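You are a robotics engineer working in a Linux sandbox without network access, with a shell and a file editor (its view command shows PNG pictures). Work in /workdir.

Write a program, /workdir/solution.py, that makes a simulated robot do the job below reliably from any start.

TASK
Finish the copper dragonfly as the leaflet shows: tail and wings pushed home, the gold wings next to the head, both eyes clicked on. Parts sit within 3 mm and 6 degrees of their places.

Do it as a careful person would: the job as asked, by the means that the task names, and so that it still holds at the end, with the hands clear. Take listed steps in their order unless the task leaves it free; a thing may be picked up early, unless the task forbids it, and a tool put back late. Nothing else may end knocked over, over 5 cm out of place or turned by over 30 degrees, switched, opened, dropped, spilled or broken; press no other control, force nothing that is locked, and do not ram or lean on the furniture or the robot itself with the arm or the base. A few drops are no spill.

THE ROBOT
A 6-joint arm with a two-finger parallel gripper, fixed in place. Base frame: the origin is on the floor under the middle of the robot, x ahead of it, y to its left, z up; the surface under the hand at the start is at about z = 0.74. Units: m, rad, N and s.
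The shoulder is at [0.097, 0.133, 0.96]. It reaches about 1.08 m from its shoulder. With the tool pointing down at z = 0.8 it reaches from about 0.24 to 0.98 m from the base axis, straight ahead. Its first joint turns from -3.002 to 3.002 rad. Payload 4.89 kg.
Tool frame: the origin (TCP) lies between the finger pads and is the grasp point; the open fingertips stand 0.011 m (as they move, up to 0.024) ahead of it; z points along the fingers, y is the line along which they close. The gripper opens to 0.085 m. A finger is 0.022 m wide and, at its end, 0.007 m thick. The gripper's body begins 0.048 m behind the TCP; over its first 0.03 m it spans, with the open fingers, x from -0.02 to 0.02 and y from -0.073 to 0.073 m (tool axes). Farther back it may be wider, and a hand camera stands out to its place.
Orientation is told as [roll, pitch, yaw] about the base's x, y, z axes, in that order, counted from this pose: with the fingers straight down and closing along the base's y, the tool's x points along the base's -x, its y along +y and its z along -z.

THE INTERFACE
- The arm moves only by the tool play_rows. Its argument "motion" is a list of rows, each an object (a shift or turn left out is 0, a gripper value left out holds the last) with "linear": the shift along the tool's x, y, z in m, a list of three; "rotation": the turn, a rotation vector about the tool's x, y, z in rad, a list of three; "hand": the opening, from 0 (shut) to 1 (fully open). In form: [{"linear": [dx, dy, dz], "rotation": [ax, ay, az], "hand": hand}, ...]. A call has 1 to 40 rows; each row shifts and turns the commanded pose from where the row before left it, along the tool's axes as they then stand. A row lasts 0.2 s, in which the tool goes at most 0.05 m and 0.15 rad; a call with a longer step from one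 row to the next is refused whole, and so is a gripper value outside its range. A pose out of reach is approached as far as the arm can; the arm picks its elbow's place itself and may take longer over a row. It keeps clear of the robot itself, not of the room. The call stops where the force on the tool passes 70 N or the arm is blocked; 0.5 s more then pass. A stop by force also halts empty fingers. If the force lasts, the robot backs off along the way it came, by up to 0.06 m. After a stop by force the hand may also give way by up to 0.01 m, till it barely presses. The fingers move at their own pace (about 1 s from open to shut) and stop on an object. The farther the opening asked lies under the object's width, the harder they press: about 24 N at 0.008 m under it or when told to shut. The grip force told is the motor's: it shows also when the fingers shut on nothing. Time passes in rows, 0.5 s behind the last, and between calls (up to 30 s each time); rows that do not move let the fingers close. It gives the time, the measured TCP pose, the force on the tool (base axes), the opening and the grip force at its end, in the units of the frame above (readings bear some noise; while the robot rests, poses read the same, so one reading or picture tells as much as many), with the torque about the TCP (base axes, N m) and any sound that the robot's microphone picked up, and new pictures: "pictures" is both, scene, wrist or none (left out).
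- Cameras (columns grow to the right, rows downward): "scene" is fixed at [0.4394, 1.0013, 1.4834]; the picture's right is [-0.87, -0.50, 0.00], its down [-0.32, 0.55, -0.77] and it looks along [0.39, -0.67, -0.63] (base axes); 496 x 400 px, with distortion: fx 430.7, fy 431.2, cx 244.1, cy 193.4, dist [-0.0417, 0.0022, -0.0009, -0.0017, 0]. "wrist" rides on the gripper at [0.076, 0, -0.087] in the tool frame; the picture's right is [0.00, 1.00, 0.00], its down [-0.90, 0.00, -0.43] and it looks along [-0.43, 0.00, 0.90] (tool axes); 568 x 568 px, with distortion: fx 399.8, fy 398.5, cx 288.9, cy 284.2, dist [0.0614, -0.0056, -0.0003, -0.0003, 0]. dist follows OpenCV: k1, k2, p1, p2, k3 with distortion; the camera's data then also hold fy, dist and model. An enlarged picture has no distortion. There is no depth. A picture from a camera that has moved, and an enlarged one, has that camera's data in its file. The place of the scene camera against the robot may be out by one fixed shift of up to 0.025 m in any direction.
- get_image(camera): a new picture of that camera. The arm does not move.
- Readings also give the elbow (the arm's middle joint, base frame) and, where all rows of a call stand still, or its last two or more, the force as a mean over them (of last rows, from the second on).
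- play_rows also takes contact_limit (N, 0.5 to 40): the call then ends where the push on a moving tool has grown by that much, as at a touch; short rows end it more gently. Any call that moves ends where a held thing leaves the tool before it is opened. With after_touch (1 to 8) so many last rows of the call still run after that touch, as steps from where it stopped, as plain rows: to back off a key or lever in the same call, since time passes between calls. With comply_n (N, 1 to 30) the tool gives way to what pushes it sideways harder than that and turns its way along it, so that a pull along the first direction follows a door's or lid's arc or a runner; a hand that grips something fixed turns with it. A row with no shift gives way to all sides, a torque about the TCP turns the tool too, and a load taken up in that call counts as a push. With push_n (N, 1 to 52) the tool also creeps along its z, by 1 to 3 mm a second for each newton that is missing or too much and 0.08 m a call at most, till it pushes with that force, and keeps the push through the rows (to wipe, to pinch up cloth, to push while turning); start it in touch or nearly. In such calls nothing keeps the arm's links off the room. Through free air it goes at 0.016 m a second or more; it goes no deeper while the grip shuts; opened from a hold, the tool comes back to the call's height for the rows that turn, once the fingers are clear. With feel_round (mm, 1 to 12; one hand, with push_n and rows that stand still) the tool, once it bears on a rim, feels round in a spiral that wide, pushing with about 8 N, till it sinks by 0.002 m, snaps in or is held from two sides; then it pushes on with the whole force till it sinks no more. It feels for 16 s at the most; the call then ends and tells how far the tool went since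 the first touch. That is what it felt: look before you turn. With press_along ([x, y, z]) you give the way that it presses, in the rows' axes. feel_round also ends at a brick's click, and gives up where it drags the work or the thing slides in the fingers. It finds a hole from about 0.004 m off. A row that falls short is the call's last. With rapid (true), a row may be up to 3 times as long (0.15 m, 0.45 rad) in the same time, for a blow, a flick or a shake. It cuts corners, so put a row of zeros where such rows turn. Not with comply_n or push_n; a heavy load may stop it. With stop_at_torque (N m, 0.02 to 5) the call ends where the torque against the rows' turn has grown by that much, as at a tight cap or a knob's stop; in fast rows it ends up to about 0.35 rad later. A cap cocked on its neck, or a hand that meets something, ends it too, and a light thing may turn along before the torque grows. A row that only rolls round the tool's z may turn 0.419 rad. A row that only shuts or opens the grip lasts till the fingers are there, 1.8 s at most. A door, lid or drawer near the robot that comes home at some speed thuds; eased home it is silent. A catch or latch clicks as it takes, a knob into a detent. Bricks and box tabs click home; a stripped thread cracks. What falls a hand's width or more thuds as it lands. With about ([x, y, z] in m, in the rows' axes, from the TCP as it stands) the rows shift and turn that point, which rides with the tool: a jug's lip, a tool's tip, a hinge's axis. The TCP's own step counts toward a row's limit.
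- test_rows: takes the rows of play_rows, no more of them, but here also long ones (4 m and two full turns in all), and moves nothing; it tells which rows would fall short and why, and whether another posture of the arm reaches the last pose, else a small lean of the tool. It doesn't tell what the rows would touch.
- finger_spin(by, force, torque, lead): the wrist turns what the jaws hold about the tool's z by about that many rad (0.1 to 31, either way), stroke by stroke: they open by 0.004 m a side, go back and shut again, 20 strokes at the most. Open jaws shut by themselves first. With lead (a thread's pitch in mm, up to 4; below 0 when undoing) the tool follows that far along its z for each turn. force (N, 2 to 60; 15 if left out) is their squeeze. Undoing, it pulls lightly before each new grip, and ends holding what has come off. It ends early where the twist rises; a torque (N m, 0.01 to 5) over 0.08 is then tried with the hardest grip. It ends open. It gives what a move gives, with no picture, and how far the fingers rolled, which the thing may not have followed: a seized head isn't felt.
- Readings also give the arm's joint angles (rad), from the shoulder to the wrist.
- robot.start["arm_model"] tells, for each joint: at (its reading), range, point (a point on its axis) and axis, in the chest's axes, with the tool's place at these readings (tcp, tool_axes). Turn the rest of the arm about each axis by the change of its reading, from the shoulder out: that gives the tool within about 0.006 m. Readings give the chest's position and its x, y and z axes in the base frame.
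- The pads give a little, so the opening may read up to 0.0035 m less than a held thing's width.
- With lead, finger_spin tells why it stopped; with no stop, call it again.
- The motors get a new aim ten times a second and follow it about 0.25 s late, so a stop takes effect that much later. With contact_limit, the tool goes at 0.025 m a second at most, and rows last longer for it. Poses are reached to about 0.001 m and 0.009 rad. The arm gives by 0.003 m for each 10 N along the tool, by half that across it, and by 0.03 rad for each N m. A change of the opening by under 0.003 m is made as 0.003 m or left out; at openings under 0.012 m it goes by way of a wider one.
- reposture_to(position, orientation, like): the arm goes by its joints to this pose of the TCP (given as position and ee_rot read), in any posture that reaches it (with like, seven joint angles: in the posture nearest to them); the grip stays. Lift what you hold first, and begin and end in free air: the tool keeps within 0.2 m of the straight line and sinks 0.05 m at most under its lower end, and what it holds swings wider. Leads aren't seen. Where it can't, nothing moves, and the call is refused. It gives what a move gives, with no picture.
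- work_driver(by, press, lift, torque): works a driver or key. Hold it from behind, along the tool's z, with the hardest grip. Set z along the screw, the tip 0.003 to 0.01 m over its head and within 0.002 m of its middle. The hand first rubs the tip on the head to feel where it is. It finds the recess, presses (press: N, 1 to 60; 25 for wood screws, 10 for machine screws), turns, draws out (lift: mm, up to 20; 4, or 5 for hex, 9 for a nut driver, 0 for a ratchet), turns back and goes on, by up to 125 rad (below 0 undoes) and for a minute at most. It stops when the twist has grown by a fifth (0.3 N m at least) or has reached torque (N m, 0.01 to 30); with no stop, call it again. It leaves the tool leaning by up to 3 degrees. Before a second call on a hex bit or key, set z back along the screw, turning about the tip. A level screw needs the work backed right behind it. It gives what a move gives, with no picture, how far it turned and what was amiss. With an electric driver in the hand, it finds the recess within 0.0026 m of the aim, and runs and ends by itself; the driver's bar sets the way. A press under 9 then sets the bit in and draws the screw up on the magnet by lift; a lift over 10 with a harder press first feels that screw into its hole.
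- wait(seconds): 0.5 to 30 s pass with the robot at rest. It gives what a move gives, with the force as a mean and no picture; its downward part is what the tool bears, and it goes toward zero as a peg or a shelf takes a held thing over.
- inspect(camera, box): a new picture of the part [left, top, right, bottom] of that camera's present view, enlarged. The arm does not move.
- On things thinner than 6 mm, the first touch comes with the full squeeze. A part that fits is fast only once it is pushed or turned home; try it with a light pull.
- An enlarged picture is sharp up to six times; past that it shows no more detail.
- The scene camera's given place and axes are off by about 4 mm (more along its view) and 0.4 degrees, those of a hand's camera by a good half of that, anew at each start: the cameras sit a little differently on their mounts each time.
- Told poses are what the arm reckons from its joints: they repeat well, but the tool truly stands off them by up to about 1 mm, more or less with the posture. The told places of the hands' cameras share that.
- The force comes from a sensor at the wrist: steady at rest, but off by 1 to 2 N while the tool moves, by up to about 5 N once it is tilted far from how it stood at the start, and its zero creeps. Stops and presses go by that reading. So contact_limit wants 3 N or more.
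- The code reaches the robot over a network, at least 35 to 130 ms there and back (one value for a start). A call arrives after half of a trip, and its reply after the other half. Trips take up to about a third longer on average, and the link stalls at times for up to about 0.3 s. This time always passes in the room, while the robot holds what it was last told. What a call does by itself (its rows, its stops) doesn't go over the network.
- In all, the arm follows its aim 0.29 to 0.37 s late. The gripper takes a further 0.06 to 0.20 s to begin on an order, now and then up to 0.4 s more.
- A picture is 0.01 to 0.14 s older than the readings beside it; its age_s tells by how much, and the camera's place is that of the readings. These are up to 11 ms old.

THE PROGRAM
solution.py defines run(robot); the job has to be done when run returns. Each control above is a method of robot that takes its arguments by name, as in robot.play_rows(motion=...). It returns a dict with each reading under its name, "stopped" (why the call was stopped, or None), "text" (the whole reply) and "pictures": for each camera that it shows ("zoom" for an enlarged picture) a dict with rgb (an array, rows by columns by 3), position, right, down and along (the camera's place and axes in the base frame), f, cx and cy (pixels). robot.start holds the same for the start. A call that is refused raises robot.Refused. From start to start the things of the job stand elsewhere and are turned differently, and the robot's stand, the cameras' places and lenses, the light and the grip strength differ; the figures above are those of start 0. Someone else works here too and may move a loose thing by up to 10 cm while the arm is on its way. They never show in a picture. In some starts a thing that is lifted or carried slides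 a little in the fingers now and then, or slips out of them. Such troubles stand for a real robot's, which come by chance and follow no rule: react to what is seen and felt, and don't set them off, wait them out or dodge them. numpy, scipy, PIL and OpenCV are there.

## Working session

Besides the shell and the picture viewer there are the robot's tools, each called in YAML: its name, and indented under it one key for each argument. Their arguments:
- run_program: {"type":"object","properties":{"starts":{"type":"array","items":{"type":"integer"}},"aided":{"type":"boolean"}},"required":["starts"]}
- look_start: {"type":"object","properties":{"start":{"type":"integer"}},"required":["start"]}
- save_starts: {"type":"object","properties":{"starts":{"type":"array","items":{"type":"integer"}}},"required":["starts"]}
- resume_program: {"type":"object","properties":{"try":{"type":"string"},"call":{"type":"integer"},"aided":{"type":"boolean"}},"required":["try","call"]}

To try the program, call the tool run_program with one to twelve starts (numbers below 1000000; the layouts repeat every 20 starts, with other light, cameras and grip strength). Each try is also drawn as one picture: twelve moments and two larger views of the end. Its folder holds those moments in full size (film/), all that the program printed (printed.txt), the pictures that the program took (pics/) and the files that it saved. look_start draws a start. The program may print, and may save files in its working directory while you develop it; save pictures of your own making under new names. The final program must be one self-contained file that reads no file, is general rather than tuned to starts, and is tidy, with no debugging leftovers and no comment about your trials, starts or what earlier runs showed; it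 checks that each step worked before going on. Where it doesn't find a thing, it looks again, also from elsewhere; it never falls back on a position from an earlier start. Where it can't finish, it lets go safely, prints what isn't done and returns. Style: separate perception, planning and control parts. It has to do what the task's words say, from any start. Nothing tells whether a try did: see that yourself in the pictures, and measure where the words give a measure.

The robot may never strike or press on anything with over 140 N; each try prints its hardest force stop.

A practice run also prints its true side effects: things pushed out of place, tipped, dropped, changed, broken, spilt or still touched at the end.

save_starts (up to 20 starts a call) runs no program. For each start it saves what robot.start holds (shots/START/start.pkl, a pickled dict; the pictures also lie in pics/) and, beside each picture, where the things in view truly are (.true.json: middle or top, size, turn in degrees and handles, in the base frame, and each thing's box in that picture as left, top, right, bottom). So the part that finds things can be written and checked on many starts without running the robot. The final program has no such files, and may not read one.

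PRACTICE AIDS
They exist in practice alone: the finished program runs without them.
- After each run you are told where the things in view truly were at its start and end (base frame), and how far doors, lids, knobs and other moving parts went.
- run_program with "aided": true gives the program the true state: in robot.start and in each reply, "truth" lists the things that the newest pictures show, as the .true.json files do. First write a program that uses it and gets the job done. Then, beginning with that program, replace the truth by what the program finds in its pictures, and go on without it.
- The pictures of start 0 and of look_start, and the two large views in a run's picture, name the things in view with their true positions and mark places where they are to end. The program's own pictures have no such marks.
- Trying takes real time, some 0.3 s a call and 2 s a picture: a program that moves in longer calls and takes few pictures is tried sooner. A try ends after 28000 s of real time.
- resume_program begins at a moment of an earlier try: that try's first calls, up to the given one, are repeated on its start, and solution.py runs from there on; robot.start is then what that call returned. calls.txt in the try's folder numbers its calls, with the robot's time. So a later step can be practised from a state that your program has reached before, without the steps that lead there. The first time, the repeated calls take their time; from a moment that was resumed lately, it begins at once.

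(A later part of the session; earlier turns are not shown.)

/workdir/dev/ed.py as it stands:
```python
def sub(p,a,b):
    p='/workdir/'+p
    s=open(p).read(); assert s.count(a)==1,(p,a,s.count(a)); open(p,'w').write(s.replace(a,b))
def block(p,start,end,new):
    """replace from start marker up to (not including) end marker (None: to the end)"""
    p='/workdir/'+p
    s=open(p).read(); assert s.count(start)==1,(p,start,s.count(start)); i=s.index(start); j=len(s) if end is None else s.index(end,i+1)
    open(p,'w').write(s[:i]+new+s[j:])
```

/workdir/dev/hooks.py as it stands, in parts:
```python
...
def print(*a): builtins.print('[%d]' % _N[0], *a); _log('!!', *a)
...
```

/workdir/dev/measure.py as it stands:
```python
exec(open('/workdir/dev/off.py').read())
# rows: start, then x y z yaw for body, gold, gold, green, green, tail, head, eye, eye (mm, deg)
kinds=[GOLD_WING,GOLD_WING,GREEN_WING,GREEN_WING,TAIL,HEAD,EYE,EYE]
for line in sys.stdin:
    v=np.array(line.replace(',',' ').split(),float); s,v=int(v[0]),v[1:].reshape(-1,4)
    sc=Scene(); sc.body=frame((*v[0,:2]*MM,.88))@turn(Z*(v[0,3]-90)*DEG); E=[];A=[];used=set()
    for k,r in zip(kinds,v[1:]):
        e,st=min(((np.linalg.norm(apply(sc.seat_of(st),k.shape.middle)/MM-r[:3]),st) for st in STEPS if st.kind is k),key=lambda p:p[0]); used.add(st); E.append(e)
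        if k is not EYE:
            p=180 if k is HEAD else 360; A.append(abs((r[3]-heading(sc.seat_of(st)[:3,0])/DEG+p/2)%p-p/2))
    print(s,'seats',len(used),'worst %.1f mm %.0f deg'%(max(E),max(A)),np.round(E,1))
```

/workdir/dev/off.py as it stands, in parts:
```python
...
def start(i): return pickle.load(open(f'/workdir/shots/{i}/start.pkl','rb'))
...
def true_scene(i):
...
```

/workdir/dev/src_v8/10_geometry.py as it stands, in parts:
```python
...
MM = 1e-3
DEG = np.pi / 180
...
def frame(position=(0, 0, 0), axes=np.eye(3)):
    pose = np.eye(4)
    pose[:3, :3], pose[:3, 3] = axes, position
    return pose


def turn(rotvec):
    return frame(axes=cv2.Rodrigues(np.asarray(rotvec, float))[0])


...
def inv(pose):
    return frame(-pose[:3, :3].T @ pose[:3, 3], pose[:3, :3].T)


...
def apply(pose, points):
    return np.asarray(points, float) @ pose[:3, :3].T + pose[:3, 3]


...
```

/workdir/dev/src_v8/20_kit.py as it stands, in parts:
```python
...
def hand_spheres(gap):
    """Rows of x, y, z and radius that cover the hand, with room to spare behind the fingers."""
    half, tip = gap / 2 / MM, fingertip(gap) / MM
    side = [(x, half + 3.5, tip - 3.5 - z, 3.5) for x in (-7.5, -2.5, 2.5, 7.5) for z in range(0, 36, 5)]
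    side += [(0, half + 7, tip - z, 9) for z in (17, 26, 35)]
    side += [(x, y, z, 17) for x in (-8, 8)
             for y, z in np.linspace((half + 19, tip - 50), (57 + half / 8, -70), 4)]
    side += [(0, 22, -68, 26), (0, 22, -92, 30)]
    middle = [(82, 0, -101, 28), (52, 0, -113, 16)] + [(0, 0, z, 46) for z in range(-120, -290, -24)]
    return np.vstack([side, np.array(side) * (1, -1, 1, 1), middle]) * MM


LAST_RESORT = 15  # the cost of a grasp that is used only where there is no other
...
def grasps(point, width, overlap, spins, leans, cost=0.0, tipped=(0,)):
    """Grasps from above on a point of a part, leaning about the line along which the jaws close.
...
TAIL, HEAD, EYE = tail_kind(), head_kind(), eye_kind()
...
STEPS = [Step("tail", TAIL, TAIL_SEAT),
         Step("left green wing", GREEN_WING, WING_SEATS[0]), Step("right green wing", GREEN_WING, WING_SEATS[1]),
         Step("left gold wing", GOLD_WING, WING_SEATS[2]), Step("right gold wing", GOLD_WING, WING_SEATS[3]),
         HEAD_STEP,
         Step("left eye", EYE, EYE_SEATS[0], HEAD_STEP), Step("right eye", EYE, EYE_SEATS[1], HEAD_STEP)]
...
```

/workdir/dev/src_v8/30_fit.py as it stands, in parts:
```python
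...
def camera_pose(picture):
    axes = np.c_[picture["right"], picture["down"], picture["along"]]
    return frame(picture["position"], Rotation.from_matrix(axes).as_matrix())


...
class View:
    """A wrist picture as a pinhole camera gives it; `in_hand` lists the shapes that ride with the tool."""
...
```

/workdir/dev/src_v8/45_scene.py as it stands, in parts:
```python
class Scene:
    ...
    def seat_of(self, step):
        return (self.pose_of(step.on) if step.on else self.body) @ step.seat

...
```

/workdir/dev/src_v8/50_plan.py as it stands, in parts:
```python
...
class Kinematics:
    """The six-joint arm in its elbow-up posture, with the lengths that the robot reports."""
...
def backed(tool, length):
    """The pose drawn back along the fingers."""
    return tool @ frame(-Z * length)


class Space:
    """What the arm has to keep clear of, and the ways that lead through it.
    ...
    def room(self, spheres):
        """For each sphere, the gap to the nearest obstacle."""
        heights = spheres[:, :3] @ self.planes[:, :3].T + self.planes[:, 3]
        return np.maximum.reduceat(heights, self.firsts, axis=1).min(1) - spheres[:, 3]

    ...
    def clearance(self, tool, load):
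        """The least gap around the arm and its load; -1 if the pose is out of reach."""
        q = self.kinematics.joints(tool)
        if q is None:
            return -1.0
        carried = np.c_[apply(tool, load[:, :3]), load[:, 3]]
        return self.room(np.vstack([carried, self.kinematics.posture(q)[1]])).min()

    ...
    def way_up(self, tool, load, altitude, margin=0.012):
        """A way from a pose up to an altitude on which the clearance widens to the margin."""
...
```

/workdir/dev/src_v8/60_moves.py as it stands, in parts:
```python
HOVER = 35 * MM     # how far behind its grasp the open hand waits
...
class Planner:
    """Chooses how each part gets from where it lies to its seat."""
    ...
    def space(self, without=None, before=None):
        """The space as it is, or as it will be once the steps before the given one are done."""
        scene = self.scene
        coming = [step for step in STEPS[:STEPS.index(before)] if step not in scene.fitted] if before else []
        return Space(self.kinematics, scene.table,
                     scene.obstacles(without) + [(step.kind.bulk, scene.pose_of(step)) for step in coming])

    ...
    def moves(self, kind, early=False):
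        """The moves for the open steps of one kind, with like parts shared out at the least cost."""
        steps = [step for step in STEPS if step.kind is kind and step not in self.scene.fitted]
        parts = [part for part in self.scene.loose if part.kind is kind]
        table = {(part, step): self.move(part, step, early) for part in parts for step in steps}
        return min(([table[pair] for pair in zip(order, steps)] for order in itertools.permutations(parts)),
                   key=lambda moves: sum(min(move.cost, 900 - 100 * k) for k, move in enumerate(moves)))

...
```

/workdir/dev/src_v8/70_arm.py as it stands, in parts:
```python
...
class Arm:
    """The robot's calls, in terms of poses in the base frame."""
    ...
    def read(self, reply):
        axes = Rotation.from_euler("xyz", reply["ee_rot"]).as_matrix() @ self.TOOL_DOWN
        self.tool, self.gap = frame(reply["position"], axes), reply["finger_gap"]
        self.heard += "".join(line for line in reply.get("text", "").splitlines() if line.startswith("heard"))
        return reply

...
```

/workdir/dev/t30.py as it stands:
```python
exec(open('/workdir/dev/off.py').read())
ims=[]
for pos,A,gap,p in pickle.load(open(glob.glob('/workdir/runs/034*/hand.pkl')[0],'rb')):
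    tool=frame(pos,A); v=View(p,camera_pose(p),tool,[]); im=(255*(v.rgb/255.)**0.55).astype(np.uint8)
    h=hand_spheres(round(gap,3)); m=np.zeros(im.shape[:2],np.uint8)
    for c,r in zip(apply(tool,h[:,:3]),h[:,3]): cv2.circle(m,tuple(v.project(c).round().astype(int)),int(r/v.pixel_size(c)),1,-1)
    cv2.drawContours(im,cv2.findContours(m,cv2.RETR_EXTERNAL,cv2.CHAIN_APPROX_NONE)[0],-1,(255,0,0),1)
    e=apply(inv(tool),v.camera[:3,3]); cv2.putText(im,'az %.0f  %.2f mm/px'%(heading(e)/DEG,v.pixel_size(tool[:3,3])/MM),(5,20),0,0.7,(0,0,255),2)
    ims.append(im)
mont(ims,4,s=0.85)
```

View /workdir/pics/a.png

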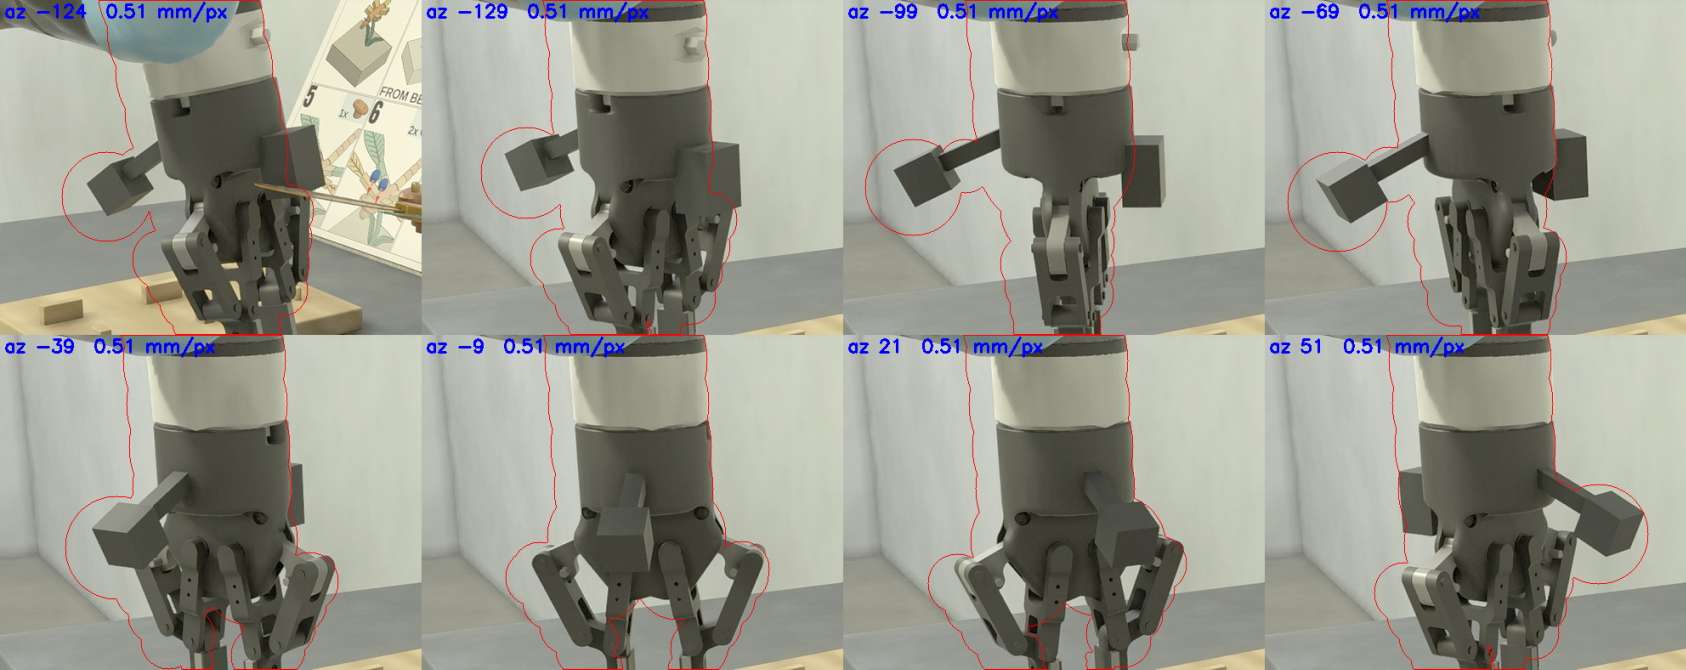

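```bash
cd /workdir && grep -l -E "cut short|met something" runs/02[0-9]_*/printed.txt runs/03*/printed.txt; cat > /tmp/e.py <<'EOF'
exec(open('dev/ed.py').read())
sub('src/20_kit.py','''    side += [(0, 22, -68, 26), (0, 22, -92, 30)]
''','''    side += [(0, 22, -68, 26), (0, 22, -92, 30), (-44, 10, -90, 16), (-44, 10, -110, 16)]
''')
sub('dev/t30.py','v=View(p,camera_pose(p),tool,[])','v=View(p,camera_pose(p)@frame((-.0075,0,0)),tool,[])')
EOF
python /tmp/e.py; python dev/t30.py
(for g in "0 1 2 3 4" "5 6 7 8 9" "10 11 12 13 14" "15 16 17 18 19"; do OMP_NUM_THREADS=1 python dev/t6.py $g > "/tmp/plan_box_${g%% *}.txt" 2>&1 & done; wait)
for n in 0 5 10 15; do diff <(sed -E 's/ [0-9]+s$//' /tmp/plan_after_$n.txt) <(sed -E 's/ [0-9]+s$//' /tmp/plan_box_$n.txt); done; grep -c NONE /tmp/plan_box_*
```

```text
runs/021_start9/printed.txt
runs/028_start13/printed.txt
runs/028_start16/printed.txt
runs/028_start2/printed.txt
runs/029_start2/printed.txt
runs/032_start95/printed.txt
1c1
< 0 early head 21/3.4>(0.82 -0.20) | early eye 3/3.4>(0.96 -0.12) | ta 0/0.2 | gr 8/1.6 | gr 0/0.7 | go 0/1.0 | go 0/0.7 | he 21/0.2 | ey 0/0.1 | ey 4/1.9
---
> 0 early head 21/3.4>(0.82 -0.20) | early eye 3/3.4>(0.96 -0.12) | early eye 0/3.0>(0.70 -0.32) | ta 0/0.2 | gr 8/1.6 | gr 0/0.7 | go 0/1.0 | go 0/0.7 | he 21/0.2 | ey 0/0.1 | ey 0/0.0
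3,4c3,4
< 2 early head 28/7.1>(0.82 -0.16) | ta 0/0.3 | gr 0/0.7 | gr 0/0.7 | go 0/0.7 | go 5/1.4 | he 21/0.2 | ey 1/0.5 | ey 3/0.7
< 3 ta 0/0.5 | gr 0/0.7 | gr 0/0.7 | go 0/0.7 | go 5/1.4 | he 21/0.2 | ey 0/0.0 | ey 4/1.9
---
> 2 early head 28/7.1>(0.82 -0.16) | ta 0/0.3 | gr 0/0.7 | gr 0/0.7 | go 0/0.7 | go 5/1.4 | he 21/0.2 | ey 1/0.5 | ey 4/1.9
> 3 early eye 0/3.0>(0.88 0.16) | ta 0/0.5 | gr 0/0.7 | gr 0/0.7 | go 0/0.7 | go 5/1.4 | he 21/0.2 | ey 0/0.0 | ey 0/0.0
5c5
< 9 early head 1/5.2>(0.72 -0.30) | ta 0/0.8 | gr 0/0.7 | gr 0/0.7 | go 5/1.5 | go 0/0.7 | he 21/0.2 | ey 3/1.6 | ey 0/0.0
---
> 9 early head 1/5.2>(0.72 -0.30) | ta 0/0.8 | gr 0/0.7 | gr 0/0.7 | go 5/1.5 | go 0/0.7 | he 21/0.2 | ey 4/1.9 | ey 0/0.0
1,2c1,2
< 10 ta 0/0.5 | gr 0/0.7 | gr 8/1.6 | go 0/0.7 | go 5/1.4 | he 21/0.4 | ey 4/1.9 | ey 0/0.0
< 11 early head 92/9.2>(0.90 0.14) | ta 0/0.4 | gr 0/0.7 | gr 0/0.7 | go 0/0.7 | go 8/1.7 | he 21/0.2 | ey 3/0.5 | ey 3/0.5
---
> 10 ta 0/0.5 | gr 0/0.7 | gr 9/2.2 | go 0/0.7 | go 5/1.4 | he 21/0.4 | ey 4/1.9 | ey 0/0.0
> 11 early head 92/9.2>(0.90 0.14) | ta 0/0.4 | gr 0/0.7 | gr 0/0.7 | go 0/0.7 | go 8/1.7 | he 21/0.2 | ey 3/0.5 | ey 3/1.7
4c4
< 13 early head 0/3.2>(0.76 -0.32) | ta 0/0.3 | gr 0/0.7 | gr 0/0.7 | go 5/1.4 | go 0/0.7 | he 21/0.2 | ey 3/0.5 | ey 4/1.9
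---
> 13 early head 0/3.2>(0.76 -0.32) | early eye 0/3.0>(0.60 -0.36) | ta 0/0.3 | gr 0/0.7 | gr 0/0.7 | go 5/1.4 | go 0/0.7 | he 21/0.2 | ey 3/0.5 | ey 0/0.0
1c1
< 15 early head 55/19.8>(0.84 0.24) | early head 35/10.4>(0.84 0.24) | ta 0/0.9 | gr 1/0.9 | gr 0/0.7 | go 8/1.6 | go 0/0.7 | he 26/0.9 | ey 3/1.2 | ey 1/0.5
---
> 15 early head 45/23.2>(0.84 0.24) | early head 39/14.4>(0.84 0.24) | ta 0/0.9 | gr 1/0.9 | gr 0/0.7 | go 8/1.6 | go 0/0.7 | he 28/6.8 | ey 4/1.9 | ey 1/0.5
/tmp/plan_box_0.txt:0
/tmp/plan_box_10.txt:0
/tmp/plan_box_15.txt:0
/tmp/plan_box_5.txt:0
```

View /workdir/pics/a.png

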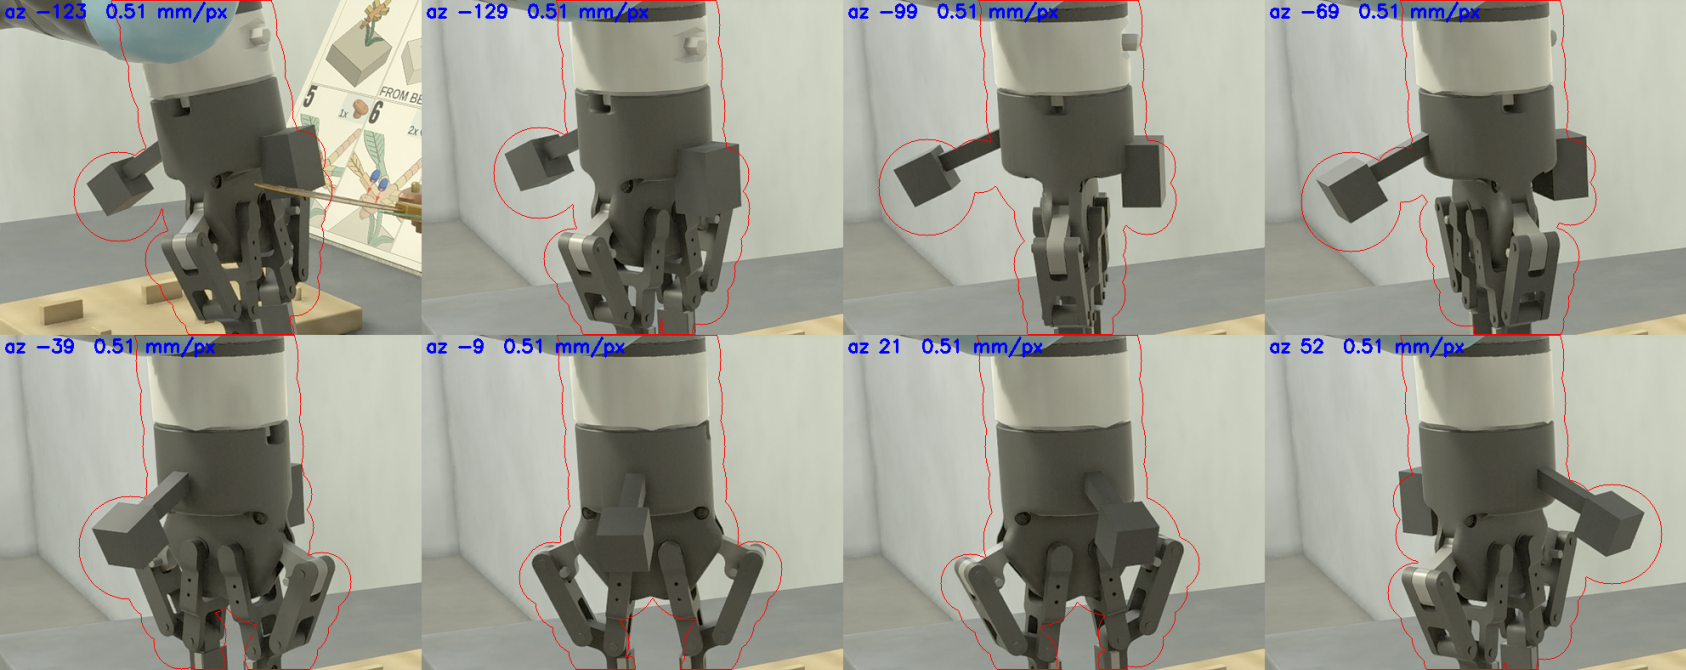

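```bash
cd /workdir && cat > dev/t31.py <<'EOF'
exec(open('/workdir/dev/off.py').read())
B=np.array([(x,y,z,0) for x in (-53,-45,-37) for y in np.linspace(-19,19,9) for z in np.linspace(-118,-81,20)])*MM
def gap(sp,tool): return sp.room(np.c_[apply(tool,B[:,:3]),B[:,3]]).min()/MM
new=hand_spheres
def hand_spheres(g):
    h=new(g); return h[h[:,0]>-0.04]
sc=true_scene(15); kin=Kinematics(start(15))
tool=frame((0.7845,0.1585,0.8181),Rotation.from_euler('xyz',[-0.002,-0.209,-0.978]).as_matrix()@Arm.TOOL_DOWN)
sp=Space(kin,.74,[(s.kind.shape,sc.seat_of(s)@turn(Y*1.5*DEG)) for s in STEPS[:6]])
print('stop pose: box',gap(sp,tool),'rest of hand',sp.clearance(tool,hand_spheres(.029))/MM)
for i in (0,2,3,10,11,13,15):
    sc=true_scene(i); pl=Planner(Kinematics(start(i)),sc); o=[]
    def d(m):
        sp=pl.space(m.part); r=[]
        for h in (m.pick,m.stopover):
            if h: r.append('%.0f/%.0f'%(gap(sp,h.tool),min(gap(sp,p) for p in sp.way_up(backed(h.tool,HOVER),hand_spheres(h.opening),.215,0.006))))
        return m.part.kind.name[:2]+' '+'>'.join(r)
    for k in (HEAD,EYE):
        for n in range(4):
            ms=[m for m in pl.moves(k,True) if m.stopover]
            if not ms: break
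            o.append('early '+d(ms[0])); ms[0].part.pose=ms[0].stopover.pose
    for st in STEPS:
        m=pl.moves(st.kind)[0]; o.append(d(m))
        sc.loose.remove(m.part); sc.fitted[st]=inv(sc.body)@sc.seat_of(st)
    print(i,' | '.join(o),flush=True)
EOF
OMP_NUM_THREADS=1 python dev/t31.py; for r in 021_start9 028_start13 028_start16 028_start2 029_start2; do echo == $r; grep -B3 -E "cut short|met something" runs/$r/log.txt | cut -c1-130 | head -9; done
```

```text
stop pose: box 0.04214082326958746 rest of hand 15.463990262603463
0 early he 33/39>73/108 | early ey 26/36>115/127 | ta 91/126 | gr 13/13 | gr 91/126 | go 97/132 | go 97/109 | he 91/125 | ey 97/124 | ey 23/8
2 early he 14/34>113/138 | ta 91/120 | gr 88/83 | gr 91/126 | go 97/132 | go 53/59 | he 91/109 | ey 58/32 | ey 26/7
3 ta 91/111 | gr 82/106 | gr 91/88 | go 97/121 | go 19/9 | he 33/25 | ey 19/15 | ey 12/12
10 ta 91/126 | gr 91/126 | gr 4/4 | go 84/75 | go 97/132 | he 40/33 | ey 28/12 | ey 73/74
11 early he 74/89>79/94 | ta 91/126 | gr 91/116 | gr 91/126 | go 97/132 | go 19/20 | he 71/85 | ey 34/5 | ey 7/9
13 early he 26/51>111/123 | ta 91/126 | gr 91/78 | gr 91/106 | go 32/32 | go 97/96 | he 91/112 | ey 16/16 | ey 28/10
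15 early he 81/115>58/62 | early he 68/64>2/11 | ta 91/126 | gr 82/116 | gr 91/104 | go 104/138 | go 97/132 | he 30/30 | ey 12/-1 | ey 57/58
== 021_start9
[55]   part head  s=0.88 n=[392] x1 [0.3 0.2 0.8] [0.2 0.3 0.1]
[59]   part head  s=0.97 n=[359] x1 [-0.1  0.   0.1] [ 0.2  0.2 -0. ]
[61]     stop: stopped in row 9: the force on the tool changed by 
[61] !! Looking again, as the fingers met something on the way to the head.
== 028_start13
[315]   part tail  s=0.88 n=[263] x1 [ 0.6 -0.2 -0. ] [ 0.  -0.   0.1]
[319]   part tail  s=0.92 n=[256] x1 [0.2 0.3 0.2] [ 0.   0.4 -0. ]
[323]     stop: stopped in row 5: the force on the tool changed by 
[323] !! Looking again, as a move was cut short.
== 028_start16
[285]   part tail  s=0.85 n=[330] x1 [ 0.3 -0.2  0. ] [0.  0.  0.1]
[289]   part tail  s=0.86 n=[228] x1 [ 0.5 -0.1  0.2] [-0.   0.   0.2]
[295]     stop: stopped in row 2: the force on the tool changed by 
[295] !! Looking again, as a move was cut short.
[296]     stop: stopped in row 2: the force on the tool changed by 
[297] !! Looking again, as the tail slipped out of the fingers.
[298]     stop: stopped in row 1: the held thing left the tool; th 
[298] !! Looking again, as a move was cut short.
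== 028_start2
[528]   held True s=0.75 n=[110] x1 [-0.1 -0.2 -0. ] [-0.1  0.  -0. ] gap 18.0
[529]     stop: stopped in row 5: the force on the tool changed by 
[529] !! lay_down TROUBLE heard: snapheard: thud
[529] !! Looking again, as a move was cut short.
== 029_start2
[376]   part head  s=0.81 n=[303] x1 [-0.6  0.2 -0. ] [ 0.2 -0.5  0.1]
[380]   part head  s=0.69 n=[324] x1 [0.4 0.  0.5] [-0.1 -3.3  0.8]
[381]     stop: stopped in row 3: the force on the tool changed by 
[381] !! Looking again, as a move was cut short.
```

```bash
cd /workdir && cat > /tmp/e.py <<'EOF'
exec(open('dev/ed.py').read())
block('src/20_kit.py','''    side += [(0, 22, -68, 26)''','''

LAST_RESORT''','''    side += [(0, 22, -68, 26), (0, 22, -92, 30)]
    camera = [(82, 0, -101, 28), (52, 0, -113, 16)]
    rear_box = [(-46, y, z, 11.5) for y in (-12.5, 0, 12.5) for z in (-87.5, -99.5, -111.5)]
    stem = [(0, 0, z, 46) for z in range(-120, -290, -24)]
    return np.vstack([side, np.array(side) * (1, -1, 1, 1), camera, rear_box, stem]) * MM
''')
EOF
python /tmp/e.py; sed -n '/^def hand_spheres/,/^LAST/p' src/20_kit.py
(for g in "0 1 2 3 4" "5 6 7 8 9" "10 11 12 13 14" "15 16 17 18 19"; do OMP_NUM_THREADS=1 python dev/t6.py $g > "/tmp/plan_box_${g%% *}.txt" 2>&1 & done; wait)
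for n in 0 5 10 15; do diff <(sed -E 's/ [0-9]+s$//' /tmp/plan_after_$n.txt) <(sed -E 's/ [0-9]+s$//' /tmp/plan_box_$n.txt) | grep '^>'; done; grep -c NONE /tmp/plan_box_*; python - <<'EOF'
exec(open('/workdir/dev/off.py').read())
for i in (26,28,35,39,45,55): g=HEAD.grasps[i]; print(i,g.width,g.cost,round(g.lean/DEG))
EOF
```

```text
def hand_spheres(gap):
    """Rows of x, y, z and radius that cover the hand, with room to spare behind the fingers."""
    half, tip = gap / 2 / MM, fingertip(gap) / MM
    side = [(x, half + 3.5, tip - 3.5 - z, 3.5) for x in (-7.5, -2.5, 2.5, 7.5) for z in range(0, 36, 5)]
    side += [(0, half + 7, tip - z, 9) for z in (17, 26, 35)]
    side += [(x, y, z, 17) for x in (-8, 8)
             for y, z in np.linspace((half + 19, tip - 50), (57 + half / 8, -70), 4)]
    side += [(0, 22, -68, 26), (0, 22, -92, 30)]
    camera = [(82, 0, -101, 28), (52, 0, -113, 16)]
    rear_box = [(-46, y, z, 11.5) for y in (-12.5, 0, 12.5) for z in (-87.5, -99.5, -111.5)]
    stem = [(0, 0, z, 46) for z in range(-120, -290, -24)]
    return np.vstack([side, np.array(side) * (1, -1, 1, 1), camera, rear_box, stem]) * MM


LAST_RESORT = 15  # the cost of a grasp that is used only where there is no other
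> 3 early eye 0/3.0>(0.88 0.16) | ta 0/0.5 | gr 0/0.7 | gr 0/0.7 | go 0/0.7 | go 5/1.4 | he 21/0.2 | ey 0/0.0 | ey 0/0.0
> 9 early head 1/5.2>(0.72 -0.30) | ta 0/0.8 | gr 0/0.7 | gr 0/0.7 | go 5/1.5 | go 0/0.7 | he 21/0.2 | ey 4/1.9 | ey 0/0.0
> 10 ta 0/0.5 | gr 0/0.7 | gr 9/2.2 | go 0/0.7 | go 5/1.4 | he 21/0.4 | ey 4/1.9 | ey 0/0.0
> 11 early head 92/9.2>(0.90 0.14) | ta 0/0.4 | gr 0/0.7 | gr 0/0.7 | go 0/0.7 | go 8/1.7 | he 21/0.2 | ey 3/0.5 | ey 3/0.7
> 13 early head 0/3.2>(0.76 -0.32) | early eye 0/3.0>(0.60 -0.36) | ta 0/0.3 | gr 0/0.7 | gr 0/0.7 | go 5/1.4 | go 0/0.7 | he 21/0.2 | ey 3/0.5 | ey 0/0.0
> 15 early head 45/23.2>(0.84 0.24) | early head 39/14.4>(0.84 0.24) | ta 0/0.9 | gr 1/0.9 | gr 0/0.7 | go 8/1.6 | go 0/0.7 | he 28/6.8 | ey 4/1.9 | ey 1/0.5
/tmp/plan_box_0.txt:0
/tmp/plan_box_10.txt:0
/tmp/plan_box_15.txt:0
/tmp/plan_box_5.txt:0
26 0.049 0.1 -15
28 0.049 0.1 -44
35 0.049 0.3 72
39 0.049 0.3 -87
45 0.049 0.3 -117
55 0.049 0.4 -103
```

```bash
cd /workdir && cat src/*.py > solution.py && python -c "import solution" && rm -rf __pycache__ && awk 'length>120' solution.py; cp -r src dev/src_v9 && cp solution.py dev/final_v9.py && md5sum solution.py
```

```text
eaebb628b06db7e51aa580524068b06d  solution.py
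```

run_program:
  starts: [115,135,103,89,90,91,93,74,77,78,79,81]
  aided: false

```text
start 115: the program ran to its end; ended at 763 s after 334 calls; force stops 0; side effects: none; picture: runs/035_start115/film.png
truly, at the start (base frame, m): dragonfly body middle [0.913, 0.111, 0.817], turned -162.0 degrees; narrow gold wing middle [0.747, 0.4, 0.774], turned 97.0 degrees; narrow gold wing middle [0.775, -0.176, 0.774], turned -57.0 degrees; broad green wing middle [0.832, 0.403, 0.774], turned 97.0 degrees; broad green wing middle [0.842, -0.123, 0.774], turned -57.0 degrees; jointed tail middle [0.914, -0.078, 0.774], turned -57.0 degrees; dragonfly head middle [0.976, 0.356, 0.752], turned 105.0 degrees; bead eye middle [0.791, 0.149, 0.748], turned 68.0 degrees; bead eye middle [0.701, 0.129, 0.748], turned -72.0 degrees; tail board middle [0.841, -0.127, 0.757], turned -57.0 degrees
truly, at the end (base frame, m): dragonfly body middle [0.913, 0.111, 0.817], turned -162.0 degrees; narrow gold wing middle [0.986, 0.162, 0.905], turned 28.0 degrees; narrow gold wing middle [0.825, 0.111, 0.905], turned -173.0 degrees; broad green wing middle [0.995, 0.107, 0.903], turned 3.0 degrees; broad green wing middle [0.85, 0.06, 0.903], turned -147.0 degrees; jointed tail middle [0.943, 0.018, 0.9], turned -72.0 degrees; dragonfly head middle [0.899, 0.155, 0.887], turned 18.0 degrees; bead eye middle [0.886, 0.151, 0.904], turned 161.0 degrees; bead eye middle [0.912, 0.159, 0.904], turned -86.0 degrees; head board middle [0.829, 0.405, 0.756], turned -83.0 degrees; tail board middle [0.841, -0.127, 0.757], turned -57.0 degrees
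The dragonfly is finished.

start 135: the program ran to its end; ended at 995 s after 415 calls; force stops 0; side effects: none; picture: runs/035_start135/film.png
truly, at the start (base frame, m): dragonfly body middle [0.913, 0.111, 0.817], turned -162.0 degrees; narrow gold wing middle [0.747, 0.4, 0.774], turned 97.0 degrees; narrow gold wing middle [0.775, -0.176, 0.774], turned -57.0 degrees; broad green wing middle [0.832, 0.403, 0.774], turned 97.0 degrees; broad green wing middle [0.842, -0.123, 0.774], turned -57.0 degrees; jointed tail middle [0.914, -0.078, 0.774], turned -57.0 degrees; dragonfly head middle [0.976, 0.356, 0.752], turned 105.0 degrees; bead eye middle [0.791, 0.149, 0.748], turned 68.0 degrees; bead eye middle [0.701, 0.129, 0.748], turned -72.0 degrees
truly, at the end (base frame, m): dragonfly body middle [0.913, 0.111, 0.817], turned -162.0 degrees; narrow gold wing middle [0.825, 0.111, 0.905], turned -173.0 degrees; narrow gold wing middle [0.985, 0.163, 0.905], turned 29.0 degrees; broad green wing middle [0.995, 0.106, 0.903], turned 3.0 degrees; broad green wing middle [0.85, 0.06, 0.903], turned -147.0 degrees; jointed tail middle [0.943, 0.018, 0.9], turned -72.0 degrees; dragonfly head middle [0.899, 0.155, 0.887], turned -162.0 degrees; bead eye middle [0.886, 0.151, 0.904], turned 51.0 degrees; bead eye middle [0.912, 0.159, 0.904], turned -75.0 degrees; head board middle [0.829, 0.405, 0.756], turned -83.0 degrees; tail board middle [0.841, -0.127, 0.757], turned -57.0 degrees
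Looking again, as the head slipped out of the fingers.
Looking again, as the green wing slipped out of the fingers.
The dragonfly is finished.

start 103: the program ran to its end; ended at 767 s after 348 calls; force stops 0; side effects: none; picture: runs/035_start103/film.png
truly, at the start (base frame, m): dragonfly body middle [0.708, 0.15, 0.817], turned 101.0 degrees; narrow gold wing middle [0.536, 0.449, 0.774], turned 78.0 degrees; narrow gold wing middle [0.708, -0.101, 0.774], turned -81.0 degrees; broad green wing middle [0.617, 0.425, 0.774], turned 78.0 degrees; broad green wing middle [0.791, -0.08, 0.774], turned -81.0 degrees; jointed tail middle [0.875, -0.07, 0.774], turned -81.0 degrees; dragonfly head middle [0.693, 0.37, 0.772], turned -102.0 degrees; bead eye middle [0.584, 0.208, 0.748], turned -76.0 degrees; bead eye middle [0.568, 0.137, 0.748], turned 37.0 degrees; head board middle [0.615, 0.427, 0.756], turned -102.0 degrees
truly, at the end (base frame, m): dragonfly body middle [0.708, 0.15, 0.817], turned 101.0 degrees; narrow gold wing middle [0.75, 0.072, 0.905], turned -68.0 degrees; narrow gold wing middle [0.718, 0.237, 0.905], turned 90.0 degrees; broad green wing middle [0.694, 0.069, 0.903], turned -94.0 degrees; broad green wing middle [0.664, 0.218, 0.903], turned 116.0 degrees; jointed tail middle [0.612, 0.13, 0.9], turned -168.0 degrees; dragonfly head middle [0.753, 0.159, 0.887], turned -78.0 degrees; bead eye middle [0.75, 0.172, 0.904], turned 26.0 degrees; bead eye middle [0.756, 0.146, 0.904], turned -35.0 degrees; tail board middle [0.789, -0.083, 0.757], turned -81.0 degrees; head board middle [0.615, 0.427, 0.756], turned -102.0 degrees; dragonfly leaflet middle [0.947, 0.516, 0.873], turned -82.0 degrees
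Looking again, as the green wing slipped out of the fingers.
The dragonfly is finished.

start 89: the program ran to its end; ended at 671 s after 315 calls; force stops 0; side effects: none; picture: runs/035_start89/film.png
truly, at the start (base frame, m): dragonfly body middle [0.843, 0.142, 0.817], turned -158.0 degrees; narrow gold wing middle [0.726, 0.37, 0.774], turned 116.0 degrees; narrow gold wing middle [0.721, -0.101, 0.774], turned -104.0 degrees; broad green wing middle [0.806, 0.4, 0.774], turned 116.0 degrees; broad green wing middle [0.806, -0.114, 0.774], turned -104.0 degrees; jointed tail middle [0.888, -0.136, 0.774], turned -104.0 degrees; dragonfly head middle [0.903, 0.327, 0.754], turned 63.0 degrees; bead eye middle [0.7, 0.037, 0.748], turned 103.0 degrees; bead eye middle [0.634, 0.169, 0.748], turned -31.0 degrees
truly, at the end (base frame, m): dragonfly body middle [0.843, 0.142, 0.817], turned -158.0 degrees; narrow gold wing middle [0.911, 0.198, 0.905], turned 33.0 degrees; narrow gold wing middle [0.755, 0.135, 0.905], turned -169.0 degrees; broad green wing middle [0.925, 0.143, 0.903], turned 8.0 degrees; broad green wing middle [0.784, 0.086, 0.903], turned -143.0 degrees; jointed tail middle [0.88, 0.051, 0.899], turned -67.0 degrees; dragonfly head middle [0.826, 0.184, 0.887], turned 22.0 degrees; bead eye middle [0.813, 0.179, 0.904], turned 35.0 degrees; bead eye middle [0.838, 0.189, 0.904], turned -89.0 degrees; head board middle [0.802, 0.401, 0.756], turned -64.0 degrees; tail board middle [0.803, -0.116, 0.757], turned -104.0 degrees; dragonfly leaflet middle [1.079, 0.478, 0.873], turned -84.0 degrees
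The dragonfly is finished.

start 90: the program ran to its end; ended at 726 s after 352 calls; force stops 0; side effects: none; picture: runs/035_start90/film.png
truly, at the start (base frame, m): dragonfly body middle [0.827, 0.177, 0.817], turned 5.0 degrees; narrow gold wing middle [0.706, 0.368, 0.774], turned 121.0 degrees; narrow gold wing middle [0.666, -0.139, 0.774], turned -55.0 degrees; broad green wing middle [0.783, 0.406, 0.774], turned 121.0 degrees; broad green wing middle [0.732, -0.084, 0.774], turned -55.0 degrees; jointed tail middle [0.803, -0.037, 0.774], turned -55.0 degrees; dragonfly head middle [0.884, 0.379, 0.772], turned 172.0 degrees; bead eye middle [0.661, 0.205, 0.748], turned -135.0 degrees; bead eye middle [0.603, 0.222, 0.748], turned -163.0 degrees; tail board middle [0.731, -0.088, 0.757], turned -55.0 degrees
truly, at the end (base frame, m): dragonfly body middle [0.827, 0.177, 0.817], turned 5.0 degrees; narrow gold wing middle [0.913, 0.159, 0.905], turned -6.0 degrees; narrow gold wing middle [0.746, 0.143, 0.905], turned -164.0 degrees; broad green wing middle [0.748, 0.199, 0.903], turned 171.0 degrees; broad green wing middle [0.9, 0.214, 0.903], turned 20.0 degrees; jointed tail middle [0.818, 0.275, 0.9], turned 95.0 degrees; dragonfly head middle [0.831, 0.132, 0.887], turned 5.0 degrees; bead eye middle [0.845, 0.133, 0.904], turned 167.0 degrees; bead eye middle [0.818, 0.13, 0.904], turned 151.0 degrees; tail board middle [0.731, -0.088, 0.757], turned -55.0 degrees; head board middle [0.779, 0.407, 0.756], turned -59.0 degrees; dragonfly leaflet middle [1.085, 0.417, 0.873], turned -86.0 degrees
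Looking again, as the head is not where it was.
The dragonfly is finished.

start 91: the program ran to its end; ended at 857 s after 381 calls; force stops 0; side effects: none; picture: runs/035_start91/film.png
truly, at the start (base frame, m): dragonfly body middle [0.707, 0.182, 0.817], turned -114.0 degrees; narrow gold wing middle [0.643, 0.466, 0.774], turned 89.0 degrees; narrow gold wing middle [0.666, -0.128, 0.774], turned -65.0 degrees; broad green wing middle [0.728, 0.457, 0.774], turned 89.0 degrees; broad green wing middle [0.74, -0.085, 0.774], turned -65.0 degrees; jointed tail middle [0.818, -0.051, 0.774], turned -65.0 degrees; dragonfly head middle [0.857, 0.407, 0.754], turned 108.0 degrees; bead eye middle [0.686, 0.304, 0.748], turned 38.0 degrees; bead eye middle [0.588, 0.189, 0.748], turned 29.0 degrees; head board middle [0.725, 0.46, 0.756], turned -91.0 degrees
truly, at the end (base frame, m): dragonfly body middle [0.707, 0.182, 0.817], turned -114.0 degrees; narrow gold wing middle [0.648, 0.116, 0.905], turned -125.0 degrees; narrow gold wing middle [0.717, 0.27, 0.905], turned 77.0 degrees; broad green wing middle [0.766, 0.239, 0.903], turned 51.0 degrees; broad green wing middle [0.703, 0.1, 0.903], turned -99.0 degrees; jointed tail middle [0.797, 0.142, 0.899], turned -24.0 degrees; dragonfly head middle [0.665, 0.201, 0.887], turned 65.0 degrees; bead eye middle [0.66, 0.188, 0.904], turned 149.0 degrees; bead eye middle [0.671, 0.213, 0.904], turned 121.0 degrees; head board middle [0.725, 0.46, 0.756], turned -91.0 degrees; tail board middle [0.739, -0.088, 0.757], turned -65.0 degrees
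Looking again, as the head slipped out of the fingers.
Looking again, as the eye slipped out of the fingers.
The dragonfly is finished.

start 93: the program ran to its end; ended at 766 s after 338 calls; force stops 0; side effects: none; picture: runs/035_start93/film.png
truly, at the start (base frame, m): dragonfly body middle [0.6, 0.14, 0.817], turned -86.0 degrees; narrow gold wing middle [0.476, 0.375, 0.774], turned 83.0 degrees; narrow gold wing middle [0.68, -0.129, 0.774], turned -74.0 degrees; broad green wing middle [0.56, 0.358, 0.774], turned 83.0 degrees; broad green wing middle [0.759, -0.098, 0.774], turned -74.0 degrees; jointed tail middle [0.842, -0.078, 0.774], turned -74.0 degrees; dragonfly head middle [0.649, 0.272, 0.772], turned -84.0 degrees; bead eye middle [0.501, 0.228, 0.748], turned 110.0 degrees; bead eye middle [0.567, -0.03, 0.748], turned 123.0 degrees; tail board middle [0.758, -0.102, 0.757], turned -74.0 degrees
truly, at the end (base frame, m): dragonfly body middle [0.6, 0.14, 0.817], turned -86.0 degrees; narrow gold wing middle [0.567, 0.222, 0.905], turned 105.0 degrees; narrow gold wing middle [0.579, 0.054, 0.905], turned -97.0 degrees; broad green wing middle [0.634, 0.066, 0.903], turned -72.0 degrees; broad green wing middle [0.624, 0.218, 0.903], turned 79.0 degrees; jointed tail middle [0.697, 0.147, 0.899], turned 5.0 degrees; dragonfly head middle [0.554, 0.137, 0.887], turned -86.0 degrees; bead eye middle [0.553, 0.15, 0.904], turned 7.0 degrees; bead eye middle [0.555, 0.123, 0.904], turned 14.0 degrees; head board middle [0.557, 0.36, 0.756], turned -97.0 degrees; tail board middle [0.758, -0.102, 0.757], turned -74.0 degrees
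Looking again, as the head slipped out of the fingers.
The dragonfly is finished.

start 74: the program ran to its end; ended at 1052 s after 442 calls; force stops 0; side effects: none; picture: runs/035_start74/film.png
truly, at the start (base frame, m): dragonfly body middle [0.781, 0.137, 0.817], turned 14.0 degrees; narrow gold wing middle [0.608, 0.391, 0.774], turned 104.0 degrees; narrow gold wing middle [0.584, -0.134, 0.774], turned -75.0 degrees; broad green wing middle [0.692, 0.404, 0.774], turned 104.0 degrees; broad green wing middle [0.665, -0.105, 0.774], turned -75.0 degrees; jointed tail middle [0.748, -0.086, 0.774], turned -75.0 degrees; dragonfly head middle [0.754, 0.313, 0.754], turned 42.0 degrees; bead eye middle [0.644, 0.112, 0.748], turned -146.0 degrees; bead eye middle [0.561, 0.25, 0.748], turned 168.0 degrees; tail board middle [0.663, -0.108, 0.757], turned -75.0 degrees
truly, at the end (base frame, m): dragonfly body middle [0.781, 0.137, 0.817], turned 14.0 degrees; narrow gold wing middle [0.869, 0.132, 0.905], turned 3.0 degrees; narrow gold wing middle [0.706, 0.09, 0.905], turned -155.0 degrees; broad green wing middle [0.7, 0.147, 0.903], turned 179.0 degrees; broad green wing middle [0.847, 0.184, 0.903], turned 29.0 degrees; jointed tail middle [0.757, 0.232, 0.899], turned 104.0 degrees; dragonfly head middle [0.792, 0.092, 0.887], turned -166.0 degrees; bead eye middle [0.805, 0.095, 0.904], turned -19.0 degrees; bead eye middle [0.779, 0.089, 0.904], turned -58.0 degrees; tail board middle [0.663, -0.108, 0.757], turned -75.0 degrees; head board middle [0.689, 0.406, 0.756], turned -76.0 degrees
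Looking again, as the head slipped out of the fingers.
Looking again, as the tail slipped out of the fingers.
Looking again, as the eye is not where it was.
The dragonfly is finished.

start 77: the program ran to its end; ended at 877 s after 375 calls; force stops 0; side effects: none; picture: runs/035_start77/film.png
truly, at the start (base frame, m): dragonfly body middle [0.9, -0.022, 0.817], turned -99.0 degrees; narrow gold wing middle [0.623, 0.242, 0.774], turned 91.0 degrees; narrow gold wing middle [0.664, -0.251, 0.774], turned -105.0 degrees; broad green wing middle [0.708, 0.236, 0.774], turned 91.0 degrees; broad green wing middle [0.748, -0.266, 0.774], turned -105.0 degrees; jointed tail middle [0.829, -0.29, 0.774], turned -105.0 degrees; dragonfly head middle [0.76, 0.132, 0.752], turned 167.0 degrees; bead eye middle [0.66, -0.007, 0.748], turned 17.0 degrees; bead eye middle [0.654, 0.094, 0.748], turned 38.0 degrees
truly, at the end (base frame, m): dragonfly body middle [0.9, -0.022, 0.817], turned -99.0 degrees; narrow gold wing middle [0.887, 0.066, 0.905], turned 92.0 degrees; narrow gold wing middle [0.86, -0.1, 0.905], turned -110.0 degrees; broad green wing middle [0.917, -0.101, 0.903], turned -84.0 degrees; broad green wing middle [0.941, 0.049, 0.903], turned 66.0 degrees; jointed tail middle [0.997, -0.037, 0.899], turned -9.0 degrees; dragonfly head middle [0.855, -0.014, 0.887], turned -100.0 degrees; bead eye middle [0.853, -0.028, 0.904], turned -136.0 degrees; bead eye middle [0.857, -0.001, 0.904], turned 157.0 degrees; tail board middle [0.745, -0.268, 0.757], turned -105.0 degrees; head board middle [0.705, 0.239, 0.756], turned -89.0 degrees
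Looking again, as the green wing slipped out of the fingers.
Looking again, as the green wing slipped out of the fingers.
The dragonfly is finished.

start 78: the program ran to its end; ended at 678 s after 288 calls; force stops 0; side effects: none; picture: runs/035_start78/film.png
truly, at the start (base frame, m): dragonfly body middle [0.96, 0.085, 0.817], turned -142.0 degrees; narrow gold wing middle [0.725, 0.447, 0.774], turned 65.0 degrees; narrow gold wing middle [0.774, -0.137, 0.774], turned -102.0 degrees; broad green wing middle [0.799, 0.405, 0.774], turned 65.0 degrees; broad green wing middle [0.859, -0.147, 0.774], turned -102.0 degrees; jointed tail middle [0.942, -0.166, 0.774], turned -102.0 degrees; dragonfly head middle [0.791, 0.301, 0.754], turned -18.0 degrees; bead eye middle [0.808, 0.117, 0.748], turned 36.0 degrees; bead eye middle [0.726, 0.082, 0.748], turned 30.0 degrees
truly, at the end (base frame, m): dragonfly body middle [0.96, 0.085, 0.817], turned -142.0 degrees; narrow gold wing middle [1.01, 0.158, 0.905], turned 49.0 degrees; narrow gold wing middle [0.877, 0.055, 0.905], turned -153.0 degrees; broad green wing middle [1.038, 0.109, 0.903], turned 23.0 degrees; broad green wing middle [0.919, 0.015, 0.903], turned -127.0 degrees; jointed tail middle [1.02, 0.008, 0.899], turned -52.0 degrees; dragonfly head middle [0.932, 0.121, 0.887], turned -143.0 degrees; bead eye middle [0.942, 0.13, 0.904], turned 8.0 degrees; bead eye middle [0.921, 0.113, 0.904], turned 60.0 degrees; tail board middle [0.856, -0.149, 0.757], turned -102.0 degrees; head board middle [0.797, 0.408, 0.756], turned -115.0 degrees; dragonfly leaflet middle [1.113, 0.488, 0.873], turned -74.0 degrees
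The dragonfly is finished.

start 79: the program ran to its end; ended at 648 s after 316 calls; force stops 0; side effects: none; picture: runs/035_start79/film.png
truly, at the start (base frame, m): dragonfly body middle [0.954, 0.17, 0.817], turned 14.0 degrees; narrow gold wing middle [0.658, 0.481, 0.774], turned 60.0 degrees; narrow gold wing middle [0.705, -0.07, 0.774], turned -101.0 degrees; broad green wing middle [0.728, 0.432, 0.774], turned 60.0 degrees; broad green wing middle [0.789, -0.08, 0.774], turned -101.0 degrees; jointed tail middle [0.872, -0.099, 0.774], turned -101.0 degrees; dragonfly head middle [0.923, 0.326, 0.754], turned 95.0 degrees; bead eye middle [0.655, 0.213, 0.748], turned 31.0 degrees; bead eye middle [0.613, 0.238, 0.748], turned -111.0 degrees; tail board middle [0.786, -0.081, 0.757], turned -101.0 degrees
truly, at the end (base frame, m): dragonfly body middle [0.954, 0.17, 0.817], turned 14.0 degrees; narrow gold wing middle [1.042, 0.164, 0.905], turned 3.0 degrees; narrow gold wing middle [0.878, 0.125, 0.905], turned -156.0 degrees; broad green wing middle [1.02, 0.217, 0.903], turned 29.0 degrees; broad green wing middle [0.873, 0.181, 0.903], turned 179.0 degrees; jointed tail middle [0.931, 0.266, 0.899], turned 103.0 degrees; dragonfly head middle [0.965, 0.126, 0.887], turned -166.0 degrees; bead eye middle [0.978, 0.129, 0.904], turned 0.0 degrees; bead eye middle [0.951, 0.123, 0.904], turned -166.0 degrees; tail board middle [0.786, -0.081, 0.757], turned -101.0 degrees; head board middle [0.727, 0.435, 0.756], turned -120.0 degrees
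The dragonfly is finished.

start 81: the program ran to its end; ended at 680 s after 313 calls; force stops 0; side effects: none; picture: runs/035_start81/film.png
truly, at the start (base frame, m): dragonfly body middle [0.807, -0.029, 0.817], turned -160.0 degrees; narrow gold wing middle [0.611, 0.284, 0.774], turned 117.0 degrees; narrow gold wing middle [0.632, -0.252, 0.774], turned -102.0 degrees; broad green wing middle [0.69, 0.316, 0.774], turned 117.0 degrees; broad green wing middle [0.717, -0.263, 0.774], turned -102.0 degrees; jointed tail middle [0.799, -0.284, 0.774], turned -102.0 degrees; dragonfly head middle [0.846, 0.262, 0.752], turned -136.0 degrees; bead eye middle [0.517, 0.172, 0.748], turned 165.0 degrees; bead eye middle [0.574, -0.101, 0.748], turned 65.0 degrees; head board middle [0.687, 0.317, 0.756], turned -63.0 degrees
truly, at the end (base frame, m): dragonfly body middle [0.807, -0.029, 0.817], turned -160.0 degrees; narrow gold wing middle [0.877, 0.025, 0.905], turned 31.0 degrees; narrow gold wing middle [0.719, -0.033, 0.905], turned -171.0 degrees; broad green wing middle [0.746, -0.084, 0.903], turned -145.0 degrees; broad green wing middle [0.889, -0.031, 0.903], turned 5.0 degrees; jointed tail middle [0.841, -0.121, 0.899], turned -69.0 degrees; dragonfly head middle [0.791, 0.014, 0.887], turned 20.0 degrees; bead eye middle [0.804, 0.018, 0.904], turned -28.0 degrees; bead eye middle [0.779, 0.009, 0.904], turned 51.0 degrees; tail board middle [0.714, -0.265, 0.757], turned -102.0 degrees; dragonfly leaflet middle [0.998, 0.313, 0.873], turned -79.0 degrees; head board middle [0.687, 0.317, 0.756], turned -63.0 degrees
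The dragonfly is finished.
```

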